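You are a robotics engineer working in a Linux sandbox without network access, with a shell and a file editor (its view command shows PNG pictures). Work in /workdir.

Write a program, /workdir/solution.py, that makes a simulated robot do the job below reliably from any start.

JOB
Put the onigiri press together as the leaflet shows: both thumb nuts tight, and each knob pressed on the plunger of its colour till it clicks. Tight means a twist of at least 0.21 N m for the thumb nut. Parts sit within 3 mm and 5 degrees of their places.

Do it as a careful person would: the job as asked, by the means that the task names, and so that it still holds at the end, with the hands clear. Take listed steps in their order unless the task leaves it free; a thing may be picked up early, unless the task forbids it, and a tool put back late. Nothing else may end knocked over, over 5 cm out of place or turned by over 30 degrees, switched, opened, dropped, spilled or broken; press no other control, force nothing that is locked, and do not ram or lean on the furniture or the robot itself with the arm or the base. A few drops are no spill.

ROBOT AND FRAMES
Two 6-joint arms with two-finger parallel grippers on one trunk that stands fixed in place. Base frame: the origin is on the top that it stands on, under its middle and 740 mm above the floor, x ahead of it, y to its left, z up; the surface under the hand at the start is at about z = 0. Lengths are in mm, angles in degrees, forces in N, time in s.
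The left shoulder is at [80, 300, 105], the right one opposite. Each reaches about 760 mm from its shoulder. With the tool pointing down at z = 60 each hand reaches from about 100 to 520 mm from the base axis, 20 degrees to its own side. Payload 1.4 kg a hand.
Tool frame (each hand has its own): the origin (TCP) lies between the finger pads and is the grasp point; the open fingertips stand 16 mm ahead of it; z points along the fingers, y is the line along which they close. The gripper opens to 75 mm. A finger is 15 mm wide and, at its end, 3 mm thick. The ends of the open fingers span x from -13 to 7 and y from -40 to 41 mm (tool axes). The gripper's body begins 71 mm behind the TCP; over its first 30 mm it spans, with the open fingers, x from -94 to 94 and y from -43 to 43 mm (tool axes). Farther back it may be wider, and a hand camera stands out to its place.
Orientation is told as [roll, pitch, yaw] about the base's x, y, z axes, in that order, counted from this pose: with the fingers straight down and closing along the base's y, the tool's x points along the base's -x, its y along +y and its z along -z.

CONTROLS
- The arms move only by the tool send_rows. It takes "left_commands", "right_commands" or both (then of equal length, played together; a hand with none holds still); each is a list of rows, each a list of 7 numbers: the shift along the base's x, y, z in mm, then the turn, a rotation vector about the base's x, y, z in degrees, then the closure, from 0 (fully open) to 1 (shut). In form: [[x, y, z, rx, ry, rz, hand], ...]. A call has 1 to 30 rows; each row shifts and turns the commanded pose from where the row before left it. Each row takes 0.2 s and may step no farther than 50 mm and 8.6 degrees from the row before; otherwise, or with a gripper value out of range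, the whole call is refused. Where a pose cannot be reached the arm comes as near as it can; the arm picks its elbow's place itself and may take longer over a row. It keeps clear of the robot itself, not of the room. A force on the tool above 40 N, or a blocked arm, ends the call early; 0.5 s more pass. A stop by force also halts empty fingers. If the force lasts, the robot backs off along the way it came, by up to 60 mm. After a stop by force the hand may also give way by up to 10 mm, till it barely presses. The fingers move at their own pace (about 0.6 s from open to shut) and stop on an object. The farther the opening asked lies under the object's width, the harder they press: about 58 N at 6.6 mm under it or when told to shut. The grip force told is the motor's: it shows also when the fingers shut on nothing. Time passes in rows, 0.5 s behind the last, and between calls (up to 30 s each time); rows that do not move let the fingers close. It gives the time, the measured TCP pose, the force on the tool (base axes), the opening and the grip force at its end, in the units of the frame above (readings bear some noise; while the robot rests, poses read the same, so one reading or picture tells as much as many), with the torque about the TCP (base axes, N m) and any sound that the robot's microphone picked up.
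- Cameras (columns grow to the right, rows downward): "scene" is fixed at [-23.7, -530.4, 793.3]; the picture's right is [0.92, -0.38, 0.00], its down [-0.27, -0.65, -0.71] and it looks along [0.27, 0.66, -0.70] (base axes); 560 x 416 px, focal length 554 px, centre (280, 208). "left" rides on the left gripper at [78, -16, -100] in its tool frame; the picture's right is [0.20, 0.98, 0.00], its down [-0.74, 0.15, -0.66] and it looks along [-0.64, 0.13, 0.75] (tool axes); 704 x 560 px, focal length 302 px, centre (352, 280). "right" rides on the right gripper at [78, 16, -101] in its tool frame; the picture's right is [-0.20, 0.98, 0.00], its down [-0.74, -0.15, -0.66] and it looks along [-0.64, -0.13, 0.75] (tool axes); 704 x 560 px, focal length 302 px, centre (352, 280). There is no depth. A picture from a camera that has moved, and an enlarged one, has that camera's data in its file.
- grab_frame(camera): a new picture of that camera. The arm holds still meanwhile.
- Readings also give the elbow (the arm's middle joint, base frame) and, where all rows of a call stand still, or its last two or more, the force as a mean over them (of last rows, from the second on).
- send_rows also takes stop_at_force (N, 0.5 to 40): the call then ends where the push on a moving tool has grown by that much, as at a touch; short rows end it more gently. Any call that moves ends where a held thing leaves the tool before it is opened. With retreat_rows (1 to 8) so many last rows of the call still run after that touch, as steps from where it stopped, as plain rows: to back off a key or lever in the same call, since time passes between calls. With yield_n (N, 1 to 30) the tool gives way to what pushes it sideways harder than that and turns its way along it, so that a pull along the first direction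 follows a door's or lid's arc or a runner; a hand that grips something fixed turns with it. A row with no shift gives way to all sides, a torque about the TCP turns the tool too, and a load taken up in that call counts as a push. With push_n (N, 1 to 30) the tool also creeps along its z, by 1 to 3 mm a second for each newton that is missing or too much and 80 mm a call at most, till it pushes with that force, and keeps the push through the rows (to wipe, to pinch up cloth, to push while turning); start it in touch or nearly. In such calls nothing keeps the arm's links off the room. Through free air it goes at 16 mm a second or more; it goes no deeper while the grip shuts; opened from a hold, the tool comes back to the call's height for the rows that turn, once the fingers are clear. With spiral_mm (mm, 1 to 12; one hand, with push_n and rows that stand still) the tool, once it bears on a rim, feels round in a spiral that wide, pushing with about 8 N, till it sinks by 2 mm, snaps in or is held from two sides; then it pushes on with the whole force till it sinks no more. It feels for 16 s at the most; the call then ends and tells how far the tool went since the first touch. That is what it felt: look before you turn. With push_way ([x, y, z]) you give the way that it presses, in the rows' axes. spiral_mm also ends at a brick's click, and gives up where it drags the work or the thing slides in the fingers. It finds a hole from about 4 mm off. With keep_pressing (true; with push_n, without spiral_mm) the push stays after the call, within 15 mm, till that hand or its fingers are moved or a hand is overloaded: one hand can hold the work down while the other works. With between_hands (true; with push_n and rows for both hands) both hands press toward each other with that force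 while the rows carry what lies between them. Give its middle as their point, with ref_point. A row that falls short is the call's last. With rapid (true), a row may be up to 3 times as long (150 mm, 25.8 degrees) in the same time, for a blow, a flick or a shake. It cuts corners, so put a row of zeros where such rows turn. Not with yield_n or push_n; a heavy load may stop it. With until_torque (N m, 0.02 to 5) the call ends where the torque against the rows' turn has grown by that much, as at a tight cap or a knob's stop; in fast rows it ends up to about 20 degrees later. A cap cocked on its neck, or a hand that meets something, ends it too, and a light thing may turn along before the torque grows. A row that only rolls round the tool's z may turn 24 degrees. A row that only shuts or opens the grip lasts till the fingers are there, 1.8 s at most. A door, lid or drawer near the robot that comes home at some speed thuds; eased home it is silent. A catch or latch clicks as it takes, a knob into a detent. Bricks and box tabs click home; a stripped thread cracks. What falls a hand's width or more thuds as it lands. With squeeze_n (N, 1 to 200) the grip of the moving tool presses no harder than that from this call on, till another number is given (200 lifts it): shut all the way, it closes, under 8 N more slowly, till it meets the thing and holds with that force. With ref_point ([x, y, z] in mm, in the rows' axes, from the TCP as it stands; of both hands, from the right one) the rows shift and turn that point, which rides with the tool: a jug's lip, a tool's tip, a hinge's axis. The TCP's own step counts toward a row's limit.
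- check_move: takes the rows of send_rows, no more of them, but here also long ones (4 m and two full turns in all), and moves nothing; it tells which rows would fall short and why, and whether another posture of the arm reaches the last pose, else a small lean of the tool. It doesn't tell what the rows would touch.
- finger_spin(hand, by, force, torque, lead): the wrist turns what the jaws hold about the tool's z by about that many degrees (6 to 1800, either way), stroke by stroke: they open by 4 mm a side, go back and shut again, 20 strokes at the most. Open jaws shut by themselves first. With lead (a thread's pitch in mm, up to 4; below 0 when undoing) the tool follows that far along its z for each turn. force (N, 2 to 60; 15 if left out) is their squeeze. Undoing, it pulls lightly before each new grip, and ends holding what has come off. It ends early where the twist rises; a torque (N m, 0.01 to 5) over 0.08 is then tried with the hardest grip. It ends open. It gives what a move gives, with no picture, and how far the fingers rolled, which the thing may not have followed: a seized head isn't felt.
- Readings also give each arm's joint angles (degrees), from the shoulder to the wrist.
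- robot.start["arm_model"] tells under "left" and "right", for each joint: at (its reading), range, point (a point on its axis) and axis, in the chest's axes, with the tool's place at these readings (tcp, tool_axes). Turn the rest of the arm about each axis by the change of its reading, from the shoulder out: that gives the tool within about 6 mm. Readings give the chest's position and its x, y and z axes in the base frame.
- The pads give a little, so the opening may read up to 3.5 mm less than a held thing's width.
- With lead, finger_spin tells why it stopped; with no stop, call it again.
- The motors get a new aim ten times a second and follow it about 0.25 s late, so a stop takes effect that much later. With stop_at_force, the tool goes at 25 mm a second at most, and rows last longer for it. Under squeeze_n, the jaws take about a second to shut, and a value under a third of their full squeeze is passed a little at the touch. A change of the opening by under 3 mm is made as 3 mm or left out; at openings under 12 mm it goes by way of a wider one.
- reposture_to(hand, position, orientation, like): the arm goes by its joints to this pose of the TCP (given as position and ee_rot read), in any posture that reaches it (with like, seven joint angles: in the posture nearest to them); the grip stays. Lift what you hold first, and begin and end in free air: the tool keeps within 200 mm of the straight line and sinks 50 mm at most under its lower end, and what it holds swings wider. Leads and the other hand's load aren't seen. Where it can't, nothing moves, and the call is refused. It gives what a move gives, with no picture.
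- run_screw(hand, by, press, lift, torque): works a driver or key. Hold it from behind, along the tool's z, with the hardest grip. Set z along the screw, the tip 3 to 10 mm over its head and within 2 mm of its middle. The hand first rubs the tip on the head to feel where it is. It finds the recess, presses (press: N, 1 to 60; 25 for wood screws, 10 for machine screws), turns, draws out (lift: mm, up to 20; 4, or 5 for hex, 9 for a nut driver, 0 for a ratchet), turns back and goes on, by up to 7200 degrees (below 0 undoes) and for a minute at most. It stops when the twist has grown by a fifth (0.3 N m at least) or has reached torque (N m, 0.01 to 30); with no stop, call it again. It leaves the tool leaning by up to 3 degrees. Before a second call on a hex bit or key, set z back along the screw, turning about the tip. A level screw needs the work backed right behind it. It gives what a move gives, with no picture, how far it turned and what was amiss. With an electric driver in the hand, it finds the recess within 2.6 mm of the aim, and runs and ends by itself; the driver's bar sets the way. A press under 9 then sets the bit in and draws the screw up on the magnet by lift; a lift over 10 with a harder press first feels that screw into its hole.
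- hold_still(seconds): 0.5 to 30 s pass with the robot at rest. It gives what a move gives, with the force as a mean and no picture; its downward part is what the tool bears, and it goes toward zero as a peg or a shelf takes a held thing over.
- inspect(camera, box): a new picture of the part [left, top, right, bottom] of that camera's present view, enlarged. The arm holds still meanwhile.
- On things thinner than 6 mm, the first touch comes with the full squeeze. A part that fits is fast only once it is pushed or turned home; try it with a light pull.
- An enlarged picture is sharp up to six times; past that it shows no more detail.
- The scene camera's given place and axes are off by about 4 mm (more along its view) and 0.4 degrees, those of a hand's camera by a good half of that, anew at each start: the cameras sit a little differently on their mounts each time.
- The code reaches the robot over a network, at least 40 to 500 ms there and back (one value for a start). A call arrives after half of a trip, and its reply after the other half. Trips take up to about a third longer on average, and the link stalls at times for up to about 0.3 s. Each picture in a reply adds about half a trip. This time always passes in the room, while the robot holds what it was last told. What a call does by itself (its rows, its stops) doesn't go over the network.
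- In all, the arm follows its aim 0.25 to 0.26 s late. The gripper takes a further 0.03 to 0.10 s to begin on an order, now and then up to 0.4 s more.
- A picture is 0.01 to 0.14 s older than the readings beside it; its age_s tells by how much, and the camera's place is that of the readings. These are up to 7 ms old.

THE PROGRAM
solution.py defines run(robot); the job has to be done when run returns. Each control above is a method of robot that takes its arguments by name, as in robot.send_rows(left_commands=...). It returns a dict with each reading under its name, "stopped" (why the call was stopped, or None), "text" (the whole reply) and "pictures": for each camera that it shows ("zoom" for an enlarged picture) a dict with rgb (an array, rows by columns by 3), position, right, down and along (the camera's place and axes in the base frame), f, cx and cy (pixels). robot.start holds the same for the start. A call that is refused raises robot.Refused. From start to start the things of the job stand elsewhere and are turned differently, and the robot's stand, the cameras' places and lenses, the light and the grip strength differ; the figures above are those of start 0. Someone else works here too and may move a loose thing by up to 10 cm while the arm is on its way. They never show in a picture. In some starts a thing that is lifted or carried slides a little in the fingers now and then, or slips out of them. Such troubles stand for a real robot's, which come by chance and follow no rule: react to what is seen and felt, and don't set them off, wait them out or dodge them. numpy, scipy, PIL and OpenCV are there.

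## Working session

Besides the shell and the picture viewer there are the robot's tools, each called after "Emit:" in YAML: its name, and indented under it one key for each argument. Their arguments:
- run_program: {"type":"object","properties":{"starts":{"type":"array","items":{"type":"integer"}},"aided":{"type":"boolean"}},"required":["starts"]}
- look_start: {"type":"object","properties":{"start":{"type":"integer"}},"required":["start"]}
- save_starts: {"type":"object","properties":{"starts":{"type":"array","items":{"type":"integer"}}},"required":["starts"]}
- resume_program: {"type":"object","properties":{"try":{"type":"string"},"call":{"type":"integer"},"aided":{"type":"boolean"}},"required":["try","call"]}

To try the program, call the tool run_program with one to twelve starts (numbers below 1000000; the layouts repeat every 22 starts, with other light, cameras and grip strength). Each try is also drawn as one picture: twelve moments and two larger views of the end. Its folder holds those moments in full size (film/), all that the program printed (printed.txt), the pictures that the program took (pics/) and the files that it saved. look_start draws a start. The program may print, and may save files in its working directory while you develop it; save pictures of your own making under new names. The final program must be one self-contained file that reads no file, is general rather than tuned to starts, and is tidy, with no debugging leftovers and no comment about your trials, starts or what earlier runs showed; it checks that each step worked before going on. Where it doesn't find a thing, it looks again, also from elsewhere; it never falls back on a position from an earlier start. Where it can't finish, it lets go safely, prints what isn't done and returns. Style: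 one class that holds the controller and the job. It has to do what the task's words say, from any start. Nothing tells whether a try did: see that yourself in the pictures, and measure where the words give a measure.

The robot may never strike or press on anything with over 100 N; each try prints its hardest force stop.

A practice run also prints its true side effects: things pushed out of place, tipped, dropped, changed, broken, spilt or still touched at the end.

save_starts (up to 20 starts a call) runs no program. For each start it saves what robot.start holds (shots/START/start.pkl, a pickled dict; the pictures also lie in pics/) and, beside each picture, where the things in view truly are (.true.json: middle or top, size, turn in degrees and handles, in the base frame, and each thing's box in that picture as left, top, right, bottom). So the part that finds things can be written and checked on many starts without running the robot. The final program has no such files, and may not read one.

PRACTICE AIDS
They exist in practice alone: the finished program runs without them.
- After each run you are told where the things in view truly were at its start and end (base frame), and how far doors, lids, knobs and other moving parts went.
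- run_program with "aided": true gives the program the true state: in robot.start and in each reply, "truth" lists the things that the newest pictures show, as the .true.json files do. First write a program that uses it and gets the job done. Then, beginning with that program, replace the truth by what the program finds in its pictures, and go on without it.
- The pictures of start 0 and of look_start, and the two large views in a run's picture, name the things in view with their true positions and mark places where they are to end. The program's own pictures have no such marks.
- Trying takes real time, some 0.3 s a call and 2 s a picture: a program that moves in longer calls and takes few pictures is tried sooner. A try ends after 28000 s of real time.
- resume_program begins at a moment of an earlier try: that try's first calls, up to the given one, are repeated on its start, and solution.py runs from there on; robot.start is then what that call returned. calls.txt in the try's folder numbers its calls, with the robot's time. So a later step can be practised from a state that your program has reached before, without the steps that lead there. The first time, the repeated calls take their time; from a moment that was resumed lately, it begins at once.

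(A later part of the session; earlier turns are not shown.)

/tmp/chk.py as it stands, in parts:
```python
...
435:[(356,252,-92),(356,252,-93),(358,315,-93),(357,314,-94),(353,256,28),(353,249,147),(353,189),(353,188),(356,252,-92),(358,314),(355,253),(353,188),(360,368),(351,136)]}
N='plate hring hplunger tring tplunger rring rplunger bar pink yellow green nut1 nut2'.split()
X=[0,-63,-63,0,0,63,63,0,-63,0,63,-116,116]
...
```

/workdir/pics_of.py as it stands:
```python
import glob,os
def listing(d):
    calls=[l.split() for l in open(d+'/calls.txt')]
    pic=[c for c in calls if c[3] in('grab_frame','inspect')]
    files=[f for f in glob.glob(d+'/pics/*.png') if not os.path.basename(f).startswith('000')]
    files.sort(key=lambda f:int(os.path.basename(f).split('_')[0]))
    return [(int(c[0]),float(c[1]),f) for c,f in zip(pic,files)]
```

Emit:
run_program:
  starts: [436,437,438,439,440,441,442,443,444,445,446,447]

```text
start 436: the program ran to its end; ended at 865 s after 598 calls; force stops 0; side effects: none; picture: runs/084_start436/film.png
truly, at the start (base frame, mm): onigiri press base middle [317.0, 346.0, 57.0], turned -86.0 degrees; mould plate middle [457.0, 300.0, 9.0], turned 92.0 degrees; heart ring middle [169.0, 326.0, 18.0], turned -129.0 degrees; triangle ring middle [316.0, 556.0, 18.0], turned 56.0 degrees; triangle plunger middle [217.0, 218.0, 45.0], turned -105.0 degrees; round ring middle [275.0, 119.0, 18.0], turned -81.0 degrees; round plunger middle [418.0, 146.0, 45.0], turned 142.0 degrees; guide bar middle [540.0, 370.0, 6.0], turned -91.0 degrees; pink knob middle [460.0, 499.0, 15.0], turned 90.0 degrees; yellow knob middle [171.0, 456.0, 15.0], turned 29.0 degrees; green knob middle [245.0, 598.0, 15.0], turned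 167.0 degrees; thumb nut middle [201.0, 531.0, 9.0], turned -135.0 degrees; thumb nut middle [438.0, 584.0, 9.0], turned -136.0 degrees; bento box middle [370.0, -225.0, 23.0], turned -90.0 degrees; bento lid middle [500.0, -225.0, 20.0], turned -92.0 degrees; green divider middle [320.0, -75.0, 25.0], turned -90.0 degrees
truly, at the end (base frame, mm): onigiri press base middle [317.0, 346.0, 57.0], turned -86.0 degrees; mould plate middle [316.0, 347.0, 29.0], turned -86.0 degrees; heart ring middle [311.0, 410.0, 49.0], turned -86.0 degrees; heart plunger middle [312.0, 410.0, 82.0], turned -86.0 degrees; triangle ring middle [321.0, 347.0, 49.0], turned -86.0 degrees; triangle plunger middle [322.0, 347.0, 82.0], turned -86.0 degrees; round ring middle [320.0, 284.0, 49.0], turned 45.0 degrees; round plunger middle [321.0, 284.0, 82.0], turned 159.0 degrees; guide bar middle [317.0, 346.0, 97.0], turned -86.0 degrees; pink knob middle [312.0, 410.0, 128.0], turned 79.0 degrees; yellow knob middle [318.0, 347.0, 128.0], turned -46.0 degrees; green knob middle [321.0, 284.0, 128.0], turned 99.0 degrees; thumb nut middle [325.0, 231.0, 111.0], turned 113.0 degrees; thumb nut middle [309.0, 462.0, 111.0], turned -153.0 degrees; bento box middle [370.0, -225.0, 23.0], turned -90.0 degrees; bento lid middle [500.0, -225.0, 20.0], turned -92.0 degrees
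The first thumb nut bears a twist of 0.53 N m.
The second thumb nut bears a twist of 0.60 N m.
The pink knob has clicked.
The yellow knob has clicked.
The green knob has clicked.
The press is put together.

start 437: the program ran to its end; ended at 842 s after 619 calls; force stops 0; side effects: none; picture: runs/084_start437/film.png
truly, at the start (base frame, mm): onigiri press base middle [360.0, 195.0, 57.0], turned -87.0 degrees; mould plate middle [467.0, 95.0, 9.0], turned -89.0 degrees; heart ring middle [115.0, 70.0, 18.0], turned 164.0 degrees; heart plunger middle [217.0, 62.0, 45.0], turned 156.0 degrees; triangle ring middle [135.0, 214.0, 18.0], turned -161.0 degrees; triangle plunger middle [380.0, -15.0, 45.0], turned -137.0 degrees; round ring middle [190.0, -70.0, 18.0], turned 151.0 degrees; round plunger middle [298.0, -81.0, 45.0], turned 80.0 degrees; guide bar middle [535.0, 188.0, 6.0], turned -91.0 degrees; pink knob middle [201.0, 385.0, 15.0], turned -27.0 degrees; yellow knob middle [506.0, 373.0, 15.0], turned -125.0 degrees; green knob middle [199.0, 318.0, 15.0], turned -169.0 degrees; thumb nut middle [394.0, 389.0, 9.0], turned 132.0 degrees; thumb nut middle [465.0, 312.0, 9.0], turned -144.0 degrees; green divider middle [320.0, -275.0, 25.0], turned -90.0 degrees; green divider middle [320.0, -235.0, 25.0], turned -90.0 degrees
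truly, at the end (base frame, mm): onigiri press base middle [360.0, 195.0, 57.0], turned -87.0 degrees; mould plate middle [361.0, 195.0, 29.0], turned -87.0 degrees; heart ring middle [357.0, 258.0, 49.0], turned -86.0 degrees; heart plunger middle [357.0, 257.0, 82.0], turned -86.0 degrees; triangle ring middle [359.0, 192.0, 49.0], turned 154.0 degrees; triangle plunger middle [365.0, 197.0, 82.0], turned -87.0 degrees; round ring middle [365.0, 133.0, 49.0], turned -71.0 degrees; round plunger middle [364.0, 133.0, 82.0], turned 104.0 degrees; guide bar middle [361.0, 195.0, 97.0], turned -87.0 degrees; pink knob middle [357.0, 257.0, 128.0], turned -103.0 degrees; yellow knob middle [361.0, 196.0, 128.0], turned -154.0 degrees; green knob middle [364.0, 133.0, 128.0], turned 113.0 degrees; thumb nut middle [354.0, 311.0, 111.0], turned 71.0 degrees; thumb nut middle [367.0, 80.0, 111.0], turned -150.0 degrees; pink band middle [240.0, -390.0, 50.0], turned -90.0 degrees; bento box middle [370.0, -425.0, 23.0], turned -90.0 degrees
The first thumb nut bears a twist of 0.53 N m.
The second thumb nut bears a twist of 0.51 N m.
The pink knob has clicked.
The yellow knob has clicked.
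The green knob has clicked.
The press is put together.

start 438: the program ran to its end; ended at 888 s after 619 calls; force stops 0; side effects: none; picture: runs/084_start438/film.png
truly, at the start (base frame, mm): onigiri press base middle [345.0, 168.0, 57.0], turned -93.0 degrees; mould plate middle [461.0, 152.0, 9.0], turned -82.0 degrees; heart ring middle [168.0, 334.0, 18.0], turned -120.0 degrees; heart plunger middle [223.0, 214.0, 45.0], turned 128.0 degrees; triangle ring middle [222.0, 18.0, 18.0], turned 137.0 degrees; triangle plunger middle [522.0, -37.0, 45.0], turned -89.0 degrees; round ring middle [169.0, -99.0, 18.0], turned 126.0 degrees; round plunger middle [392.0, -82.0, 45.0], turned -90.0 degrees; guide bar middle [541.0, 192.0, 6.0], turned -91.0 degrees; pink knob middle [237.0, 377.0, 15.0], turned -72.0 degrees; yellow knob middle [514.0, 365.0, 15.0], turned -102.0 degrees; green knob middle [246.0, 295.0, 15.0], turned -98.0 degrees; thumb nut middle [435.0, 320.0, 9.0], turned 83.0 degrees; green divider middle [320.0, -275.0, 25.0], turned -90.0 degrees; green divider middle [320.0, -235.0, 25.0], turned -90.0 degrees; upper bento tier middle [455.0, -215.0, 26.0], turned -87.0 degrees
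truly, at the end (base frame, mm): onigiri press base middle [345.0, 168.0, 57.0], turned -93.0 degrees; mould plate middle [345.0, 169.0, 29.0], turned -93.0 degrees; heart ring middle [348.0, 232.0, 49.0], turned -93.0 degrees; heart plunger middle [348.0, 232.0, 82.0], turned -92.0 degrees; triangle ring middle [344.0, 165.0, 49.0], turned 147.0 degrees; triangle plunger middle [351.0, 168.0, 82.0], turned -93.0 degrees; round ring middle [343.0, 106.0, 49.0], turned -104.0 degrees; round plunger middle [343.0, 105.0, 82.0], turned -73.0 degrees; guide bar middle [346.0, 168.0, 97.0], turned -93.0 degrees; pink knob middle [348.0, 232.0, 128.0], turned -133.0 degrees; yellow knob middle [347.0, 168.0, 128.0], turned -127.0 degrees; green knob middle [343.0, 105.0, 128.0], turned 166.0 degrees; thumb nut middle [351.0, 284.0, 111.0], turned 110.0 degrees; thumb nut middle [339.0, 53.0, 111.0], turned -25.0 degrees; pink band middle [240.0, -390.0, 50.0], turned -90.0 degrees; bento box middle [370.0, -425.0, 23.0], turned -90.0 degrees
The first thumb nut bears a twist of 0.65 N m.
The second thumb nut bears a twist of 0.60 N m.
The pink knob has clicked.
The yellow knob has clicked.
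The green knob has clicked.
The press is put together.

start 439: the program ran to its end; ended at 844 s after 612 calls; force stops 0; side effects: none; picture: runs/084_start439/film.png
truly, at the start (base frame, mm): onigiri press base middle [367.0, 483.0, 57.0], turned -91.0 degrees; mould plate middle [467.0, 501.0, 9.0], turned -92.0 degrees; heart ring middle [243.0, 537.0, 18.0], turned -7.0 degrees; heart plunger middle [261.0, 635.0, 45.0], turned 150.0 degrees; triangle ring middle [210.0, 329.0, 18.0], turned 101.0 degrees; triangle plunger middle [416.0, 265.0, 45.0], turned 108.0 degrees; round ring middle [327.0, 237.0, 18.0], turned 83.0 degrees; round plunger middle [127.0, 367.0, 45.0], turned 99.0 degrees; guide bar middle [540.0, 470.0, 6.0], turned -91.0 degrees; pink knob middle [112.0, 525.0, 15.0], turned 33.0 degrees; yellow knob middle [493.0, 670.0, 15.0], turned 62.0 degrees; green knob middle [414.0, 670.0, 15.0], turned -129.0 degrees; thumb nut middle [258.0, 420.0, 9.0], turned -171.0 degrees; thumb nut middle [91.0, 660.0, 9.0], turned 164.0 degrees; bento box middle [370.0, -125.0, 23.0], turned -90.0 degrees; bento lid middle [500.0, -125.0, 20.0], turned -92.0 degrees
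truly, at the end (base frame, mm): onigiri press base middle [367.0, 483.0, 57.0], turned -91.0 degrees; mould plate middle [367.0, 483.0, 29.0], turned -91.0 degrees; heart ring middle [368.0, 546.0, 49.0], turned -92.0 degrees; heart plunger middle [368.0, 545.0, 82.0], turned -91.0 degrees; triangle ring middle [365.0, 479.0, 49.0], turned 149.0 degrees; triangle plunger middle [366.0, 479.0, 82.0], turned 148.0 degrees; round ring middle [366.0, 420.0, 49.0], turned -154.0 degrees; round plunger middle [366.0, 420.0, 82.0], turned -81.0 degrees; guide bar middle [367.0, 484.0, 97.0], turned -91.0 degrees; pink knob middle [368.0, 545.0, 128.0], turned 5.0 degrees; yellow knob middle [368.0, 482.0, 128.0], turned 35.0 degrees; green knob middle [366.0, 420.0, 128.0], turned 158.0 degrees; thumb nut middle [369.0, 599.0, 111.0], turned 153.0 degrees; thumb nut middle [365.0, 367.0, 111.0], turned 62.0 degrees; bento box middle [370.0, -125.0, 23.0], turned -90.0 degrees; bento lid middle [500.0, -125.0, 20.0], turned -92.0 degrees
The first thumb nut bears a twist of 0.66 N m.
The second thumb nut bears a twist of 0.56 N m.
The pink knob has clicked.
The yellow knob has clicked.
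The green knob has clicked.
The press is put together.

start 440: the program ran to its end; ended at 827 s after 585 calls; force stops 0; side effects: none; picture: runs/084_start440/film.png
truly, at the start (base frame, mm): onigiri press base middle [350.0, 170.0, 57.0], turned -90.0 degrees; mould plate middle [466.0, 161.0, 9.0], turned -90.0 degrees; heart ring middle [191.0, 306.0, 18.0], turned 64.0 degrees; heart plunger middle [236.0, 131.0, 45.0], turned -85.0 degrees; triangle ring middle [384.0, 364.0, 18.0], turned 90.0 degrees; triangle plunger middle [257.0, -39.0, 45.0], turned -96.0 degrees; round ring middle [449.0, -56.0, 18.0], turned 137.0 degrees; round plunger middle [353.0, -85.0, 45.0], turned 124.0 degrees; guide bar middle [532.0, 115.0, 6.0], turned -92.0 degrees; pink knob middle [158.0, 206.0, 15.0], turned -42.0 degrees; yellow knob middle [243.0, 209.0, 15.0], turned 163.0 degrees; green knob middle [338.0, -13.0, 15.0], turned 94.0 degrees; thumb nut middle [462.0, 291.0, 9.0], turned -92.0 degrees; thumb nut middle [478.0, 348.0, 9.0], turned 67.0 degrees; green divider middle [320.0, -275.0, 25.0], turned -90.0 degrees; green divider middle [320.0, -235.0, 25.0], turned -90.0 degrees
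truly, at the end (base frame, mm): onigiri press base middle [350.0, 170.0, 57.0], turned -90.0 degrees; mould plate middle [349.0, 170.0, 29.0], turned -90.0 degrees; heart ring middle [348.0, 234.0, 49.0], turned -90.0 degrees; heart plunger middle [349.0, 235.0, 82.0], turned -89.0 degrees; triangle ring middle [347.0, 174.0, 49.0], turned 31.0 degrees; triangle plunger middle [354.0, 170.0, 82.0], turned -90.0 degrees; round ring middle [350.0, 107.0, 49.0], turned 133.0 degrees; round plunger middle [349.0, 108.0, 82.0], turned 149.0 degrees; guide bar middle [349.0, 171.0, 97.0], turned -90.0 degrees; pink knob middle [349.0, 235.0, 128.0], turned -56.0 degrees; yellow knob middle [350.0, 170.0, 128.0], turned 129.0 degrees; green knob middle [349.0, 108.0, 128.0], turned 142.0 degrees; thumb nut middle [350.0, 286.0, 111.0], turned 155.0 degrees; thumb nut middle [350.0, 54.0, 111.0], turned 26.0 degrees; pink band middle [240.0, -390.0, 50.0], turned -90.0 degrees; bento box middle [370.0, -425.0, 23.0], turned -90.0 degrees
The first thumb nut bears a twist of 0.60 N m.
The second thumb nut bears a twist of 0.53 N m.
The pink knob has clicked.
The yellow knob has clicked.
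The green knob has clicked.
The press is put together.

start 441: the program ran to its end; ended at 785 s after 622 calls; force stops 0; side effects: none; picture: runs/084_start441/film.png
truly, at the start (base frame, mm): onigiri press base middle [256.0, 129.0, 57.0], turned -94.0 degrees; mould plate middle [404.0, 135.0, 9.0], turned -88.0 degrees; heart ring middle [110.0, 169.0, 18.0], turned 117.0 degrees; heart plunger middle [163.0, -55.0, 45.0], turned 8.0 degrees; triangle ring middle [93.0, 37.0, 18.0], turned 11.0 degrees; triangle plunger middle [296.0, -105.0, 45.0], turned 114.0 degrees; round ring middle [429.0, -131.0, 18.0], turned 81.0 degrees; round plunger middle [398.0, -35.0, 45.0], turned 71.0 degrees; guide bar middle [489.0, 144.0, 6.0], turned 91.0 degrees; pink knob middle [282.0, 338.0, 15.0], turned 60.0 degrees; yellow knob middle [160.0, 252.0, 15.0], turned -112.0 degrees; green knob middle [170.0, 311.0, 15.0], turned 162.0 degrees; thumb nut middle [351.0, 325.0, 9.0], turned 0.0 degrees; thumb nut middle [454.0, 333.0, 9.0], turned 32.0 degrees; upper bento tier middle [405.0, -265.0, 26.0], turned -87.0 degrees; green divider middle [270.0, -285.0, 25.0], turned -90.0 degrees
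truly, at the end (base frame, mm): onigiri press base middle [256.0, 129.0, 57.0], turned -94.0 degrees; mould plate middle [256.0, 129.0, 29.0], turned -94.0 degrees; heart ring middle [260.0, 192.0, 49.0], turned -94.0 degrees; heart plunger middle [259.0, 193.0, 82.0], turned -93.0 degrees; triangle ring middle [253.0, 133.0, 49.0], turned 26.0 degrees; triangle plunger middle [254.0, 125.0, 82.0], turned 146.0 degrees; round ring middle [250.0, 66.0, 49.0], turned 64.0 degrees; round plunger middle [251.0, 66.0, 82.0], turned 66.0 degrees; guide bar middle [255.0, 129.0, 97.0], turned 86.0 degrees; pink knob middle [260.0, 193.0, 128.0], turned 12.0 degrees; yellow knob middle [256.0, 128.0, 128.0], turned 63.0 degrees; green knob middle [251.0, 66.0, 128.0], turned -53.0 degrees; thumb nut middle [265.0, 245.0, 111.0], turned -24.0 degrees; thumb nut middle [248.0, 13.0, 111.0], turned -73.0 degrees; pink band middle [190.0, -440.0, 50.0], turned -90.0 degrees; bento box middle [320.0, -475.0, 23.0], turned -90.0 degrees
The first thumb nut bears a twist of 0.51 N m.
The second thumb nut bears a twist of 0.59 N m.
The pink knob has clicked.
The yellow knob has clicked.
The green knob has clicked.
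The press is put together.

start 442: the program ran to its end; ended at 824 s after 604 calls; force stops 0; side effects: none; picture: runs/084_start442/film.png
truly, at the start (base frame, mm): onigiri press base middle [283.0, 172.0, 57.0], turned -90.0 degrees; mould plate middle [395.0, 146.0, 9.0], turned -84.0 degrees; heart ring middle [94.0, -11.0, 18.0], turned 75.0 degrees; heart plunger middle [323.0, -74.0, 45.0], turned -158.0 degrees; triangle ring middle [152.0, 191.0, 18.0], turned 71.0 degrees; triangle plunger middle [169.0, 66.0, 45.0], turned -72.0 degrees; round ring middle [223.0, -79.0, 18.0], turned -136.0 degrees; round plunger middle [373.0, -2.0, 45.0], turned -19.0 degrees; guide bar middle [473.0, 80.0, 6.0], turned -91.0 degrees; pink knob middle [378.0, 398.0, 15.0], turned 65.0 degrees; yellow knob middle [227.0, 375.0, 15.0], turned 119.0 degrees; green knob middle [194.0, 280.0, 15.0], turned 102.0 degrees; thumb nut middle [474.0, 397.0, 9.0], turned 18.0 degrees; thumb nut middle [413.0, 333.0, 9.0], turned -44.0 degrees; upper bento tier middle [405.0, -215.0, 26.0], turned -87.0 degrees; green divider middle [270.0, -275.0, 25.0], turned -90.0 degrees
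truly, at the end (base frame, mm): onigiri press base middle [283.0, 172.0, 57.0], turned -90.0 degrees; mould plate middle [283.0, 172.0, 29.0], turned -90.0 degrees; heart ring middle [282.0, 235.0, 49.0], turned -90.0 degrees; heart plunger middle [283.0, 234.0, 82.0], turned -89.0 degrees; triangle ring middle [288.0, 172.0, 49.0], turned -89.0 degrees; triangle plunger middle [288.0, 172.0, 82.0], turned -90.0 degrees; round ring middle [284.0, 108.0, 49.0], turned -148.0 degrees; round plunger middle [284.0, 107.0, 82.0], turned -24.0 degrees; guide bar middle [283.0, 171.0, 97.0], turned -90.0 degrees; pink knob middle [283.0, 234.0, 128.0], turned 39.0 degrees; yellow knob middle [284.0, 172.0, 128.0], turned 45.0 degrees; green knob middle [284.0, 107.0, 128.0], turned -125.0 degrees; thumb nut middle [283.0, 56.0, 111.0], turned -21.0 degrees; thumb nut middle [282.0, 288.0, 111.0], turned -67.0 degrees; pink band middle [190.0, -390.0, 50.0], turned -90.0 degrees; bento box middle [320.0, -425.0, 23.0], turned -90.0 degrees
The first thumb nut bears a twist of 0.59 N m.
The second thumb nut bears a twist of 0.56 N m.
The pink knob has clicked.
The yellow knob has clicked.
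The green knob has clicked.
The press is put together.

start 443: the program ran to its end; ended at 887 s after 600 calls; force stops 0; side effects: none; picture: runs/084_start443/film.png
truly, at the start (base frame, mm): onigiri press base middle [326.0, 270.0, 57.0], turned -91.0 degrees; mould plate middle [420.0, 260.0, 9.0], turned -89.0 degrees; heart ring middle [345.0, 483.0, 18.0], turned 91.0 degrees; heart plunger middle [185.0, 194.0, 45.0], turned -44.0 degrees; triangle ring middle [232.0, 308.0, 18.0], turned -101.0 degrees; triangle plunger middle [246.0, 1.0, 45.0], turned -25.0 degrees; round ring middle [151.0, 97.0, 18.0], turned -132.0 degrees; round plunger middle [455.0, 94.0, 45.0], turned -86.0 degrees; guide bar middle [527.0, 230.0, 6.0], turned -95.0 degrees; pink knob middle [212.0, 381.0, 15.0], turned 165.0 degrees; yellow knob middle [420.0, 447.0, 15.0], turned 8.0 degrees; green knob middle [145.0, 297.0, 15.0], turned 121.0 degrees; thumb nut middle [133.0, 420.0, 9.0], turned 21.0 degrees; thumb nut middle [470.0, 396.0, 9.0], turned -95.0 degrees; folded blue t-shirt middle [205.0, 659.0, 30.0], turned -89.0 degrees; folded blue t-shirt middle [211.0, 665.0, 10.0], turned -91.0 degrees
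truly, at the end (base frame, mm): onigiri press base middle [326.0, 270.0, 57.0], turned -91.0 degrees; mould plate middle [326.0, 269.0, 29.0], turned -91.0 degrees; heart ring middle [327.0, 333.0, 49.0], turned -91.0 degrees; heart plunger middle [327.0, 333.0, 82.0], turned -91.0 degrees; triangle ring middle [324.0, 273.0, 49.0], turned 29.0 degrees; triangle plunger middle [325.0, 273.0, 82.0], turned 29.0 degrees; round ring middle [325.0, 206.0, 49.0], turned 14.0 degrees; round plunger middle [324.0, 205.0, 82.0], turned -73.0 degrees; guide bar middle [326.0, 269.0, 97.0], turned 89.0 degrees; pink knob middle [327.0, 333.0, 128.0], turned 121.0 degrees; yellow knob middle [327.0, 269.0, 128.0], turned 21.0 degrees; green knob middle [324.0, 205.0, 128.0], turned -57.0 degrees; thumb nut middle [324.0, 154.0, 111.0], turned -21.0 degrees; thumb nut middle [328.0, 386.0, 111.0], turned -114.0 degrees; pink band middle [240.0, -290.0, 50.0], turned -90.0 degrees; bento box middle [370.0, -325.0, 23.0], turned -90.0 degrees
The first thumb nut bears a twist of 0.56 N m.
The second thumb nut bears a twist of 0.55 N m.
The pink knob has clicked.
The yellow knob has clicked.
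The green knob has clicked.
The press is put together.

start 444: the program ran to its end; ended at 770 s after 636 calls; force stops 0; side effects: none; picture: runs/084_start444/film.png
truly, at the start (base frame, mm): onigiri press base middle [349.0, 174.0, 57.0], turned -87.0 degrees; mould plate middle [453.0, 175.0, 9.0], turned -91.0 degrees; heart ring middle [324.0, 363.0, 18.0], turned 136.0 degrees; heart plunger middle [307.0, -76.0, 45.0], turned 130.0 degrees; triangle ring middle [238.0, 109.0, 18.0], turned 103.0 degrees; triangle plunger middle [477.0, -70.0, 45.0], turned 78.0 degrees; round ring middle [123.0, 103.0, 18.0], turned -118.0 degrees; round plunger middle [376.0, -38.0, 45.0], turned -1.0 degrees; guide bar middle [520.0, 177.0, 6.0], turned -88.0 degrees; pink knob middle [223.0, 302.0, 15.0], turned -164.0 degrees; yellow knob middle [225.0, 378.0, 15.0], turned 53.0 degrees; green knob middle [143.0, 314.0, 15.0], turned 90.0 degrees; thumb nut middle [460.0, 386.0, 9.0], turned -101.0 degrees; thumb nut middle [439.0, 321.0, 9.0], turned 119.0 degrees; green divider middle [320.0, -275.0, 25.0], turned -90.0 degrees; green divider middle [320.0, -235.0, 25.0], turned -90.0 degrees
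truly, at the end (base frame, mm): onigiri press base middle [349.0, 174.0, 57.0], turned -87.0 degrees; mould plate middle [349.0, 174.0, 29.0], turned -87.0 degrees; heart ring middle [346.0, 238.0, 49.0], turned -88.0 degrees; heart plunger middle [345.0, 237.0, 82.0], turned -87.0 degrees; triangle ring middle [346.0, 178.0, 49.0], turned 33.0 degrees; triangle plunger middle [347.0, 171.0, 82.0], turned 152.0 degrees; round ring middle [352.0, 111.0, 49.0], turned 21.0 degrees; round plunger middle [351.0, 111.0, 82.0], turned 1.0 degrees; guide bar middle [349.0, 173.0, 97.0], turned -87.0 degrees; pink knob middle [346.0, 237.0, 128.0], turned 138.0 degrees; yellow knob middle [348.0, 175.0, 128.0], turned -34.0 degrees; green knob middle [351.0, 111.0, 128.0], turned -89.0 degrees; thumb nut middle [354.0, 58.0, 111.0], turned -152.0 degrees; thumb nut middle [344.0, 290.0, 111.0], turned 116.0 degrees; pink band middle [240.0, -390.0, 50.0], turned -90.0 degrees; bento box middle [370.0, -425.0, 23.0], turned -90.0 degrees
The first thumb nut bears a twist of 0.56 N m.
The second thumb nut bears a twist of 0.56 N m.
The pink knob has clicked.
The yellow knob has clicked.
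The green knob has clicked.
The press is put together.

start 445: the program ran to its end; ended at 910 s after 611 calls; force stops 0; side effects: none; picture: runs/084_start445/film.png
truly, at the start (base frame, mm): onigiri press base middle [364.0, 183.0, 57.0], turned -90.0 degrees; mould plate middle [465.0, 170.0, 9.0], turned -88.0 degrees; heart ring middle [187.0, 376.0, 18.0], turned 123.0 degrees; heart plunger middle [105.0, 135.0, 45.0], turned 74.0 degrees; triangle ring middle [101.0, 58.0, 18.0], turned 153.0 degrees; triangle plunger middle [253.0, 5.0, 45.0], turned -172.0 degrees; round ring middle [212.0, 185.0, 18.0], turned -95.0 degrees; round plunger middle [186.0, -77.0, 45.0], turned -74.0 degrees; guide bar middle [534.0, 145.0, 6.0], turned -89.0 degrees; pink knob middle [266.0, 109.0, 15.0], turned 69.0 degrees; yellow knob middle [375.0, 359.0, 15.0], turned -156.0 degrees; green knob middle [229.0, 274.0, 15.0], turned 94.0 degrees; thumb nut middle [509.0, 396.0, 9.0], turned -7.0 degrees; thumb nut middle [519.0, 315.0, 9.0], turned 105.0 degrees; green divider middle [320.0, -275.0, 25.0], turned -90.0 degrees; green divider middle [320.0, -235.0, 25.0], turned -90.0 degrees
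truly, at the end (base frame, mm): onigiri press base middle [364.0, 183.0, 57.0], turned -90.0 degrees; mould plate middle [364.0, 182.0, 29.0], turned -89.0 degrees; heart ring middle [364.0, 245.0, 49.0], turned -89.0 degrees; heart plunger middle [363.0, 245.0, 82.0], turned -89.0 degrees; triangle ring middle [368.0, 182.0, 49.0], turned -90.0 degrees; triangle plunger middle [367.0, 181.0, 82.0], turned -89.0 degrees; round ring middle [365.0, 119.0, 49.0], turned 12.0 degrees; round plunger middle [364.0, 120.0, 82.0], turned -32.0 degrees; guide bar middle [364.0, 182.0, 97.0], turned -90.0 degrees; pink knob middle [363.0, 245.0, 128.0], turned 135.0 degrees; yellow knob middle [363.0, 181.0, 128.0], turned 85.0 degrees; green knob middle [364.0, 120.0, 128.0], turned 46.0 degrees; thumb nut middle [365.0, 67.0, 111.0], turned -67.0 degrees; thumb nut middle [364.0, 299.0, 111.0], turned 110.0 degrees; pink band middle [240.0, -390.0, 50.0], turned -90.0 degrees; bento box middle [370.0, -425.0, 23.0], turned -90.0 degrees
The first thumb nut bears a twist of 0.72 N m.
The second thumb nut bears a twist of 0.57 N m.
The pink knob has clicked.
The yellow knob has clicked.
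The green knob has clicked.
The press is put together.

start 446: the program ran to its end; ended at 786 s after 632 calls; force stops 0; side effects: none; picture: runs/084_start446/film.png
truly, at the start (base frame, mm): onigiri press base middle [357.0, 344.0, 57.0], turned -97.0 degrees; mould plate middle [469.0, 393.0, 9.0], turned -93.0 degrees; heart ring middle [150.0, 489.0, 18.0], turned -68.0 degrees; heart plunger middle [298.0, 132.0, 45.0], turned -120.0 degrees; triangle ring middle [216.0, 292.0, 18.0], turned -127.0 degrees; triangle plunger middle [499.0, 134.0, 45.0], turned -119.0 degrees; round ring middle [148.0, 140.0, 18.0], turned -59.0 degrees; round plunger middle [240.0, 410.0, 45.0], turned 170.0 degrees; guide bar middle [540.0, 370.0, 6.0], turned -91.0 degrees; pink knob middle [69.0, 564.0, 15.0], turned 20.0 degrees; yellow knob middle [244.0, 568.0, 15.0], turned -159.0 degrees; green knob middle [179.0, 410.0, 15.0], turned -150.0 degrees; thumb nut middle [425.0, 611.0, 9.0], turned -179.0 degrees; thumb nut middle [320.0, 563.0, 9.0], turned -126.0 degrees; bento box middle [370.0, -225.0, 23.0], turned -90.0 degrees; folded blue t-shirt middle [205.0, 759.0, 30.0], turned -89.0 degrees
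truly, at the end (base frame, mm): onigiri press base middle [356.0, 344.0, 57.0], turned -97.0 degrees; mould plate middle [356.0, 345.0, 29.0], turned -97.0 degrees; heart ring middle [364.0, 408.0, 49.0], turned -96.0 degrees; heart plunger middle [364.0, 408.0, 82.0], turned -96.0 degrees; triangle ring middle [355.0, 348.0, 49.0], turned 23.0 degrees; triangle plunger middle [361.0, 344.0, 82.0], turned -97.0 degrees; round ring middle [349.0, 282.0, 49.0], turned 73.0 degrees; round plunger middle [349.0, 282.0, 82.0], turned 133.0 degrees; guide bar middle [357.0, 344.0, 97.0], turned -97.0 degrees; pink knob middle [364.0, 408.0, 128.0], turned -44.0 degrees; yellow knob middle [357.0, 344.0, 128.0], turned 151.0 degrees; green knob middle [349.0, 282.0, 128.0], turned 131.0 degrees; thumb nut middle [343.0, 229.0, 111.0], turned 108.0 degrees; thumb nut middle [370.0, 460.0, 111.0], turned -160.0 degrees; bento box middle [370.0, -225.0, 23.0], turned -90.0 degrees; bento lid middle [500.0, -225.0, 20.0], turned -92.0 degrees
The first thumb nut bears a twist of 0.52 N m.
The second thumb nut bears a twist of 0.56 N m.
The pink knob has clicked.
The yellow knob has clicked.
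The green knob has clicked.
The press is put together.

start 447: the program ran to its end; ended at 746 s after 611 calls; force stops 0; side effects: none; picture: runs/084_start447/film.png
truly, at the start (base frame, mm): onigiri press base middle [367.0, 207.0, 57.0], turned -91.0 degrees; mould plate middle [467.0, 215.0, 9.0], turned -87.0 degrees; heart ring middle [247.0, 211.0, 18.0], turned -47.0 degrees; heart plunger middle [325.0, -35.0, 45.0], turned 144.0 degrees; triangle ring middle [243.0, 314.0, 18.0], turned 28.0 degrees; triangle plunger middle [113.0, 41.0, 45.0], turned -55.0 degrees; round ring middle [232.0, 43.0, 18.0], turned -149.0 degrees; round plunger middle [416.0, -22.0, 45.0], turned 173.0 degrees; guide bar middle [534.0, 220.0, 6.0], turned -89.0 degrees; pink knob middle [289.0, 389.0, 15.0], turned -176.0 degrees; yellow knob middle [76.0, 111.0, 15.0], turned 20.0 degrees; green knob middle [157.0, 217.0, 15.0], turned 160.0 degrees; thumb nut middle [387.0, 407.0, 9.0], turned -104.0 degrees; thumb nut middle [165.0, 279.0, 9.0], turned 60.0 degrees; bento box middle [370.0, -375.0, 23.0], turned -90.0 degrees; green divider middle [320.0, -225.0, 25.0], turned -90.0 degrees
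truly, at the end (base frame, mm): onigiri press base middle [367.0, 207.0, 57.0], turned -91.0 degrees; mould plate middle [367.0, 207.0, 29.0], turned -91.0 degrees; heart ring middle [368.0, 270.0, 49.0], turned -91.0 degrees; heart plunger middle [369.0, 270.0, 82.0], turned -91.0 degrees; triangle ring middle [371.0, 208.0, 49.0], turned -90.0 degrees; triangle plunger middle [366.0, 205.0, 82.0], turned 149.0 degrees; round ring middle [365.0, 144.0, 49.0], turned -10.0 degrees; round plunger middle [366.0, 144.0, 82.0], turned -174.0 degrees; guide bar middle [367.0, 207.0, 97.0], turned -91.0 degrees; pink knob middle [369.0, 270.0, 128.0], turned 154.0 degrees; yellow knob middle [368.0, 208.0, 128.0], turned -85.0 degrees; green knob middle [366.0, 144.0, 128.0], turned -114.0 degrees; thumb nut middle [369.0, 323.0, 111.0], turned -110.0 degrees; thumb nut middle [365.0, 91.0, 111.0], turned 71.0 degrees; pink band middle [240.0, -340.0, 50.0], turned -90.0 degrees; bento box middle [370.0, -375.0, 23.0], turned -90.0 degrees
The first thumb nut bears a twist of 0.52 N m.
The second thumb nut bears a twist of 0.53 N m.
The pink knob has clicked.
The yellow knob has clicked.
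The green knob has clicked.
The press is put together.
```

```bash
cd /workdir; md5sum solution.py final_v2.py runs/084_start447/solution.py
python3 - <<'E'
src=open('/tmp/chk.py').read(); tail=src[src.index("N='plate"):]
import numpy as np
D={436:[(317,346,-86),(316,347,-86),(311,410,-86),(312,410,-86),(321,347,-86),(322,347,-86),(320,284),(321,284),(317,346,-86),(312,410),(318,347),(321,284),(309,462),(325,231)],
437:[(360,195,-87),(361,195,-87),(357,258,-86),(357,257,-86),(359,192,154),(365,197,-87),(365,133),(364,133),(361,195,-87),(357,257),(361,196),(364,133),(354,311),(367,80)],
438:[(345,168,-93),(345,169,-93),(348,232,-93),(348,232,-92),(344,165,147),(351,168,-93),(343,106),(343,105),(346,168,-93),(348,232),(347,168),(343,105),(351,284),(339,53)],
439:[(367,483,-91),(367,483,-91),(368,546,-92),(368,545,-91),(365,479,149),(366,479,148),(366,420),(366,420),(367,484,-91),(368,545),(368,482),(366,420),(369,599),(365,367)],
440:[(350,170,-90),(349,170,-90),(348,234,-90),(349,235,-89),(347,174,31),(354,170,-90),(350,107),(349,108),(349,171,-90),(349,235),(350,170),(349,108),(350,286),(350,54)],
441:[(256,129,-94),(256,129,-94),(260,192,-94),(259,193,-93),(253,133,26),(254,125,146),(250,66),(251,66),(255,129,86-180),(260,193),(256,128),(251,66),(265,245),(248,13)],
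442:[(283,172,-90),(283,172,-90),(282,235,-90),(283,234,-89),(288,172,-89),(288,172,-90),(284,108),(284,107),(283,171,-90),(283,234),(284,172),(284,107),(282,288),(283,56)],
443:[(326,270,-91),(326,269,-91),(327,333,-91),(327,333,-91),(324,273,29),(325,273,29),(325,206),(324,205),(326,269,89-180),(327,333),(327,269),(324,205),(328,386),(324,154)],
444:[(349,174,-87),(349,174,-87),(346,238,-88),(345,237,-87),(346,178,33),(347,171,152),(352,111),(351,111),(349,173,-87),(346,237),(348,175),(351,111),(344,290),(354,58)],
445:[(364,183,-90),(364,182,-89),(364,245,-89),(363,245,-89),(368,182,-90),(367,181,-89),(365,119),(364,120),(364,182,-90),(363,245),(363,181),(364,120),(364,299),(365,67)],
446:[(356,344,-97),(356,345,-97),(364,408,-96),(364,408,-96),(355,348,23),(361,344,-97),(349,282),(349,282),(357,344,-97),(364,408),(357,344),(349,282),(370,460),(343,229)],
447:[(367,207,-91),(367,207,-91),(368,270,-91),(369,270,-91),(371,208,-90),(366,205,149),(365,144),(366,144),(367,207,-91),(369,270),(368,208),(366,144),(369,323),(365,91)]}
exec(tail)
E
grep -l "Trying again" runs/071_*/printed.txt runs/084_*/printed.txt; cat runs/071_*/printed.txt runs/084_*/printed.txt | grep -o "[0-9.]* N m" | sort -n | sed -n '1p;$p'; cat runs/071_*/printed.txt runs/084_*/printed.txt | grep -c "has clicked"
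python3 - <<'E'
import pics_of,cv2,numpy as np
ims=[]
for k in range(436,448):
    f=pics_of.listing(f'runs/084_start{k}')[-2][2]; im=cv2.resize(cv2.imread(f),(440,350),interpolation=cv2.INTER_AREA); cv2.putText(im,str(k),(5,22),0,.8,(255,255,255),2); ims.append(im)
cv2.imwrite('v/end084.png',np.vstack([np.hstack(ims[i:i+4]) for i in range(0,12,4)]))
E
sed -n 1,24p solution.py; tail -22 solution.py; grep -c "^class " solution.py
```

```text
2a9d94bcd325c9b9ee9183a0924e763f  solution.py
2a9d94bcd325c9b9ee9183a0924e763f  final_v2.py
2a9d94bcd325c9b9ee9183a0924e763f  runs/084_start447/solution.py
436 worst shift 1.6 mm rring | worst turn 0 deg tring
437 worst shift 1.9 mm rring | worst turn 1 deg tring
438 worst shift 2.0 mm yellow | worst turn 1 deg hplunger
439 worst shift 1.4 mm yellow | worst turn 1 deg tplunger
440 worst shift 2.2 mm pink | worst turn 1 deg tring
441 worst shift 1.6 mm rring | worst turn 1 deg hplunger
442 worst shift 2.2 mm rplunger | worst turn 1 deg tring
443 worst shift 2.2 mm rplunger | worst turn 0 deg tring
444 worst shift 1.6 mm hring | worst turn 1 deg tplunger
445 worst shift 2.4 mm tplunger | worst turn 1 deg tplunger
446 worst shift 1.8 mm hring | worst turn 1 deg hring
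447 worst shift 2.1 mm tplunger | worst turn 1 deg tring
runs/071_start431/printed.txt
0.51 N m
0.82 N m
72
"""Puts the onigiri press together with the left arm and its hand camera.

The parts are found by their colours and fitted to the pictures' edges. One Kalman filter holds
their poses together with the errors of the arm's readings. Each part is gripped, lined up over its
place by sight, lowered by feel and looked at again, in the leaflet's order. The nuts are turned
till the twist is felt, and the knobs pressed till they are heard to click. A part that has been
moved or has slipped is searched for, set upright if need be, and taken again.

Lengths are in mm and angles in degrees. A pose is a 4 x 4 matrix, and a twist is six numbers: a
shift and a rotation vector, both in the axes of the pose that it changes.
"""
import re
from collections import Counter
from itertools import product
from types import SimpleNamespace as Record

import cv2
import numpy as np
from scipy.ndimage import gaussian_filter
from scipy.spatial import KDTree
from scipy.spatial.transform import Rotation

cv2.setNumThreads(1)

    def leave(self):
        """Lets go of what is held and takes the hand clear of everything."""
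        try:
            if self.held():
                self.recover(keep=False)
            self.lift(30)
            self.travel(PARKED)
        except (Trouble, self.robot.Refused):
            if self.held():
                self.send(straight(self.command, flat(z=-300) @ self.command), stop_at_force=8)
                self.release(self.held(), None)
            self.lift(100)

    def work(self):
        self.assemble()
        self.leave()
        undone = [part.name for part in self.steps() if not self.done(part)]
        print('Not done: %s.' % ', '.join(undone) if undone else 'The press is put together.')


def run(robot):
    PressAssembler(robot).work()
1
```

View /workdir/v/end084.png

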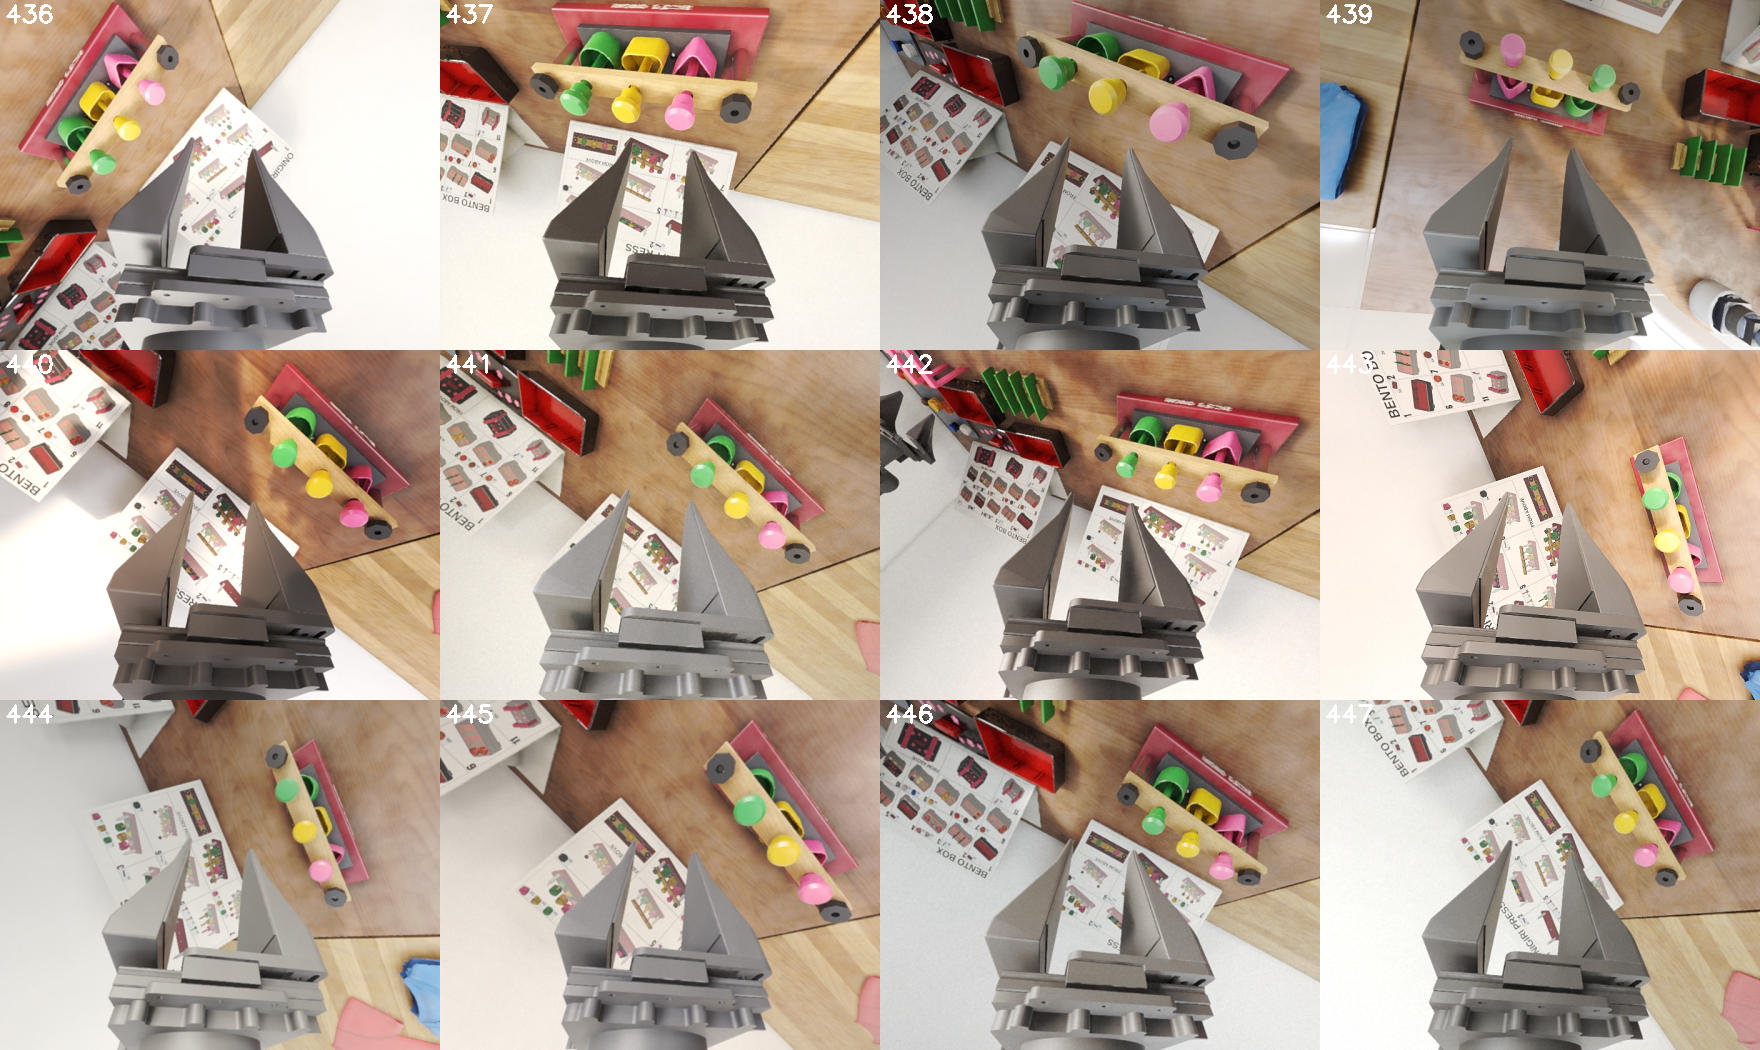

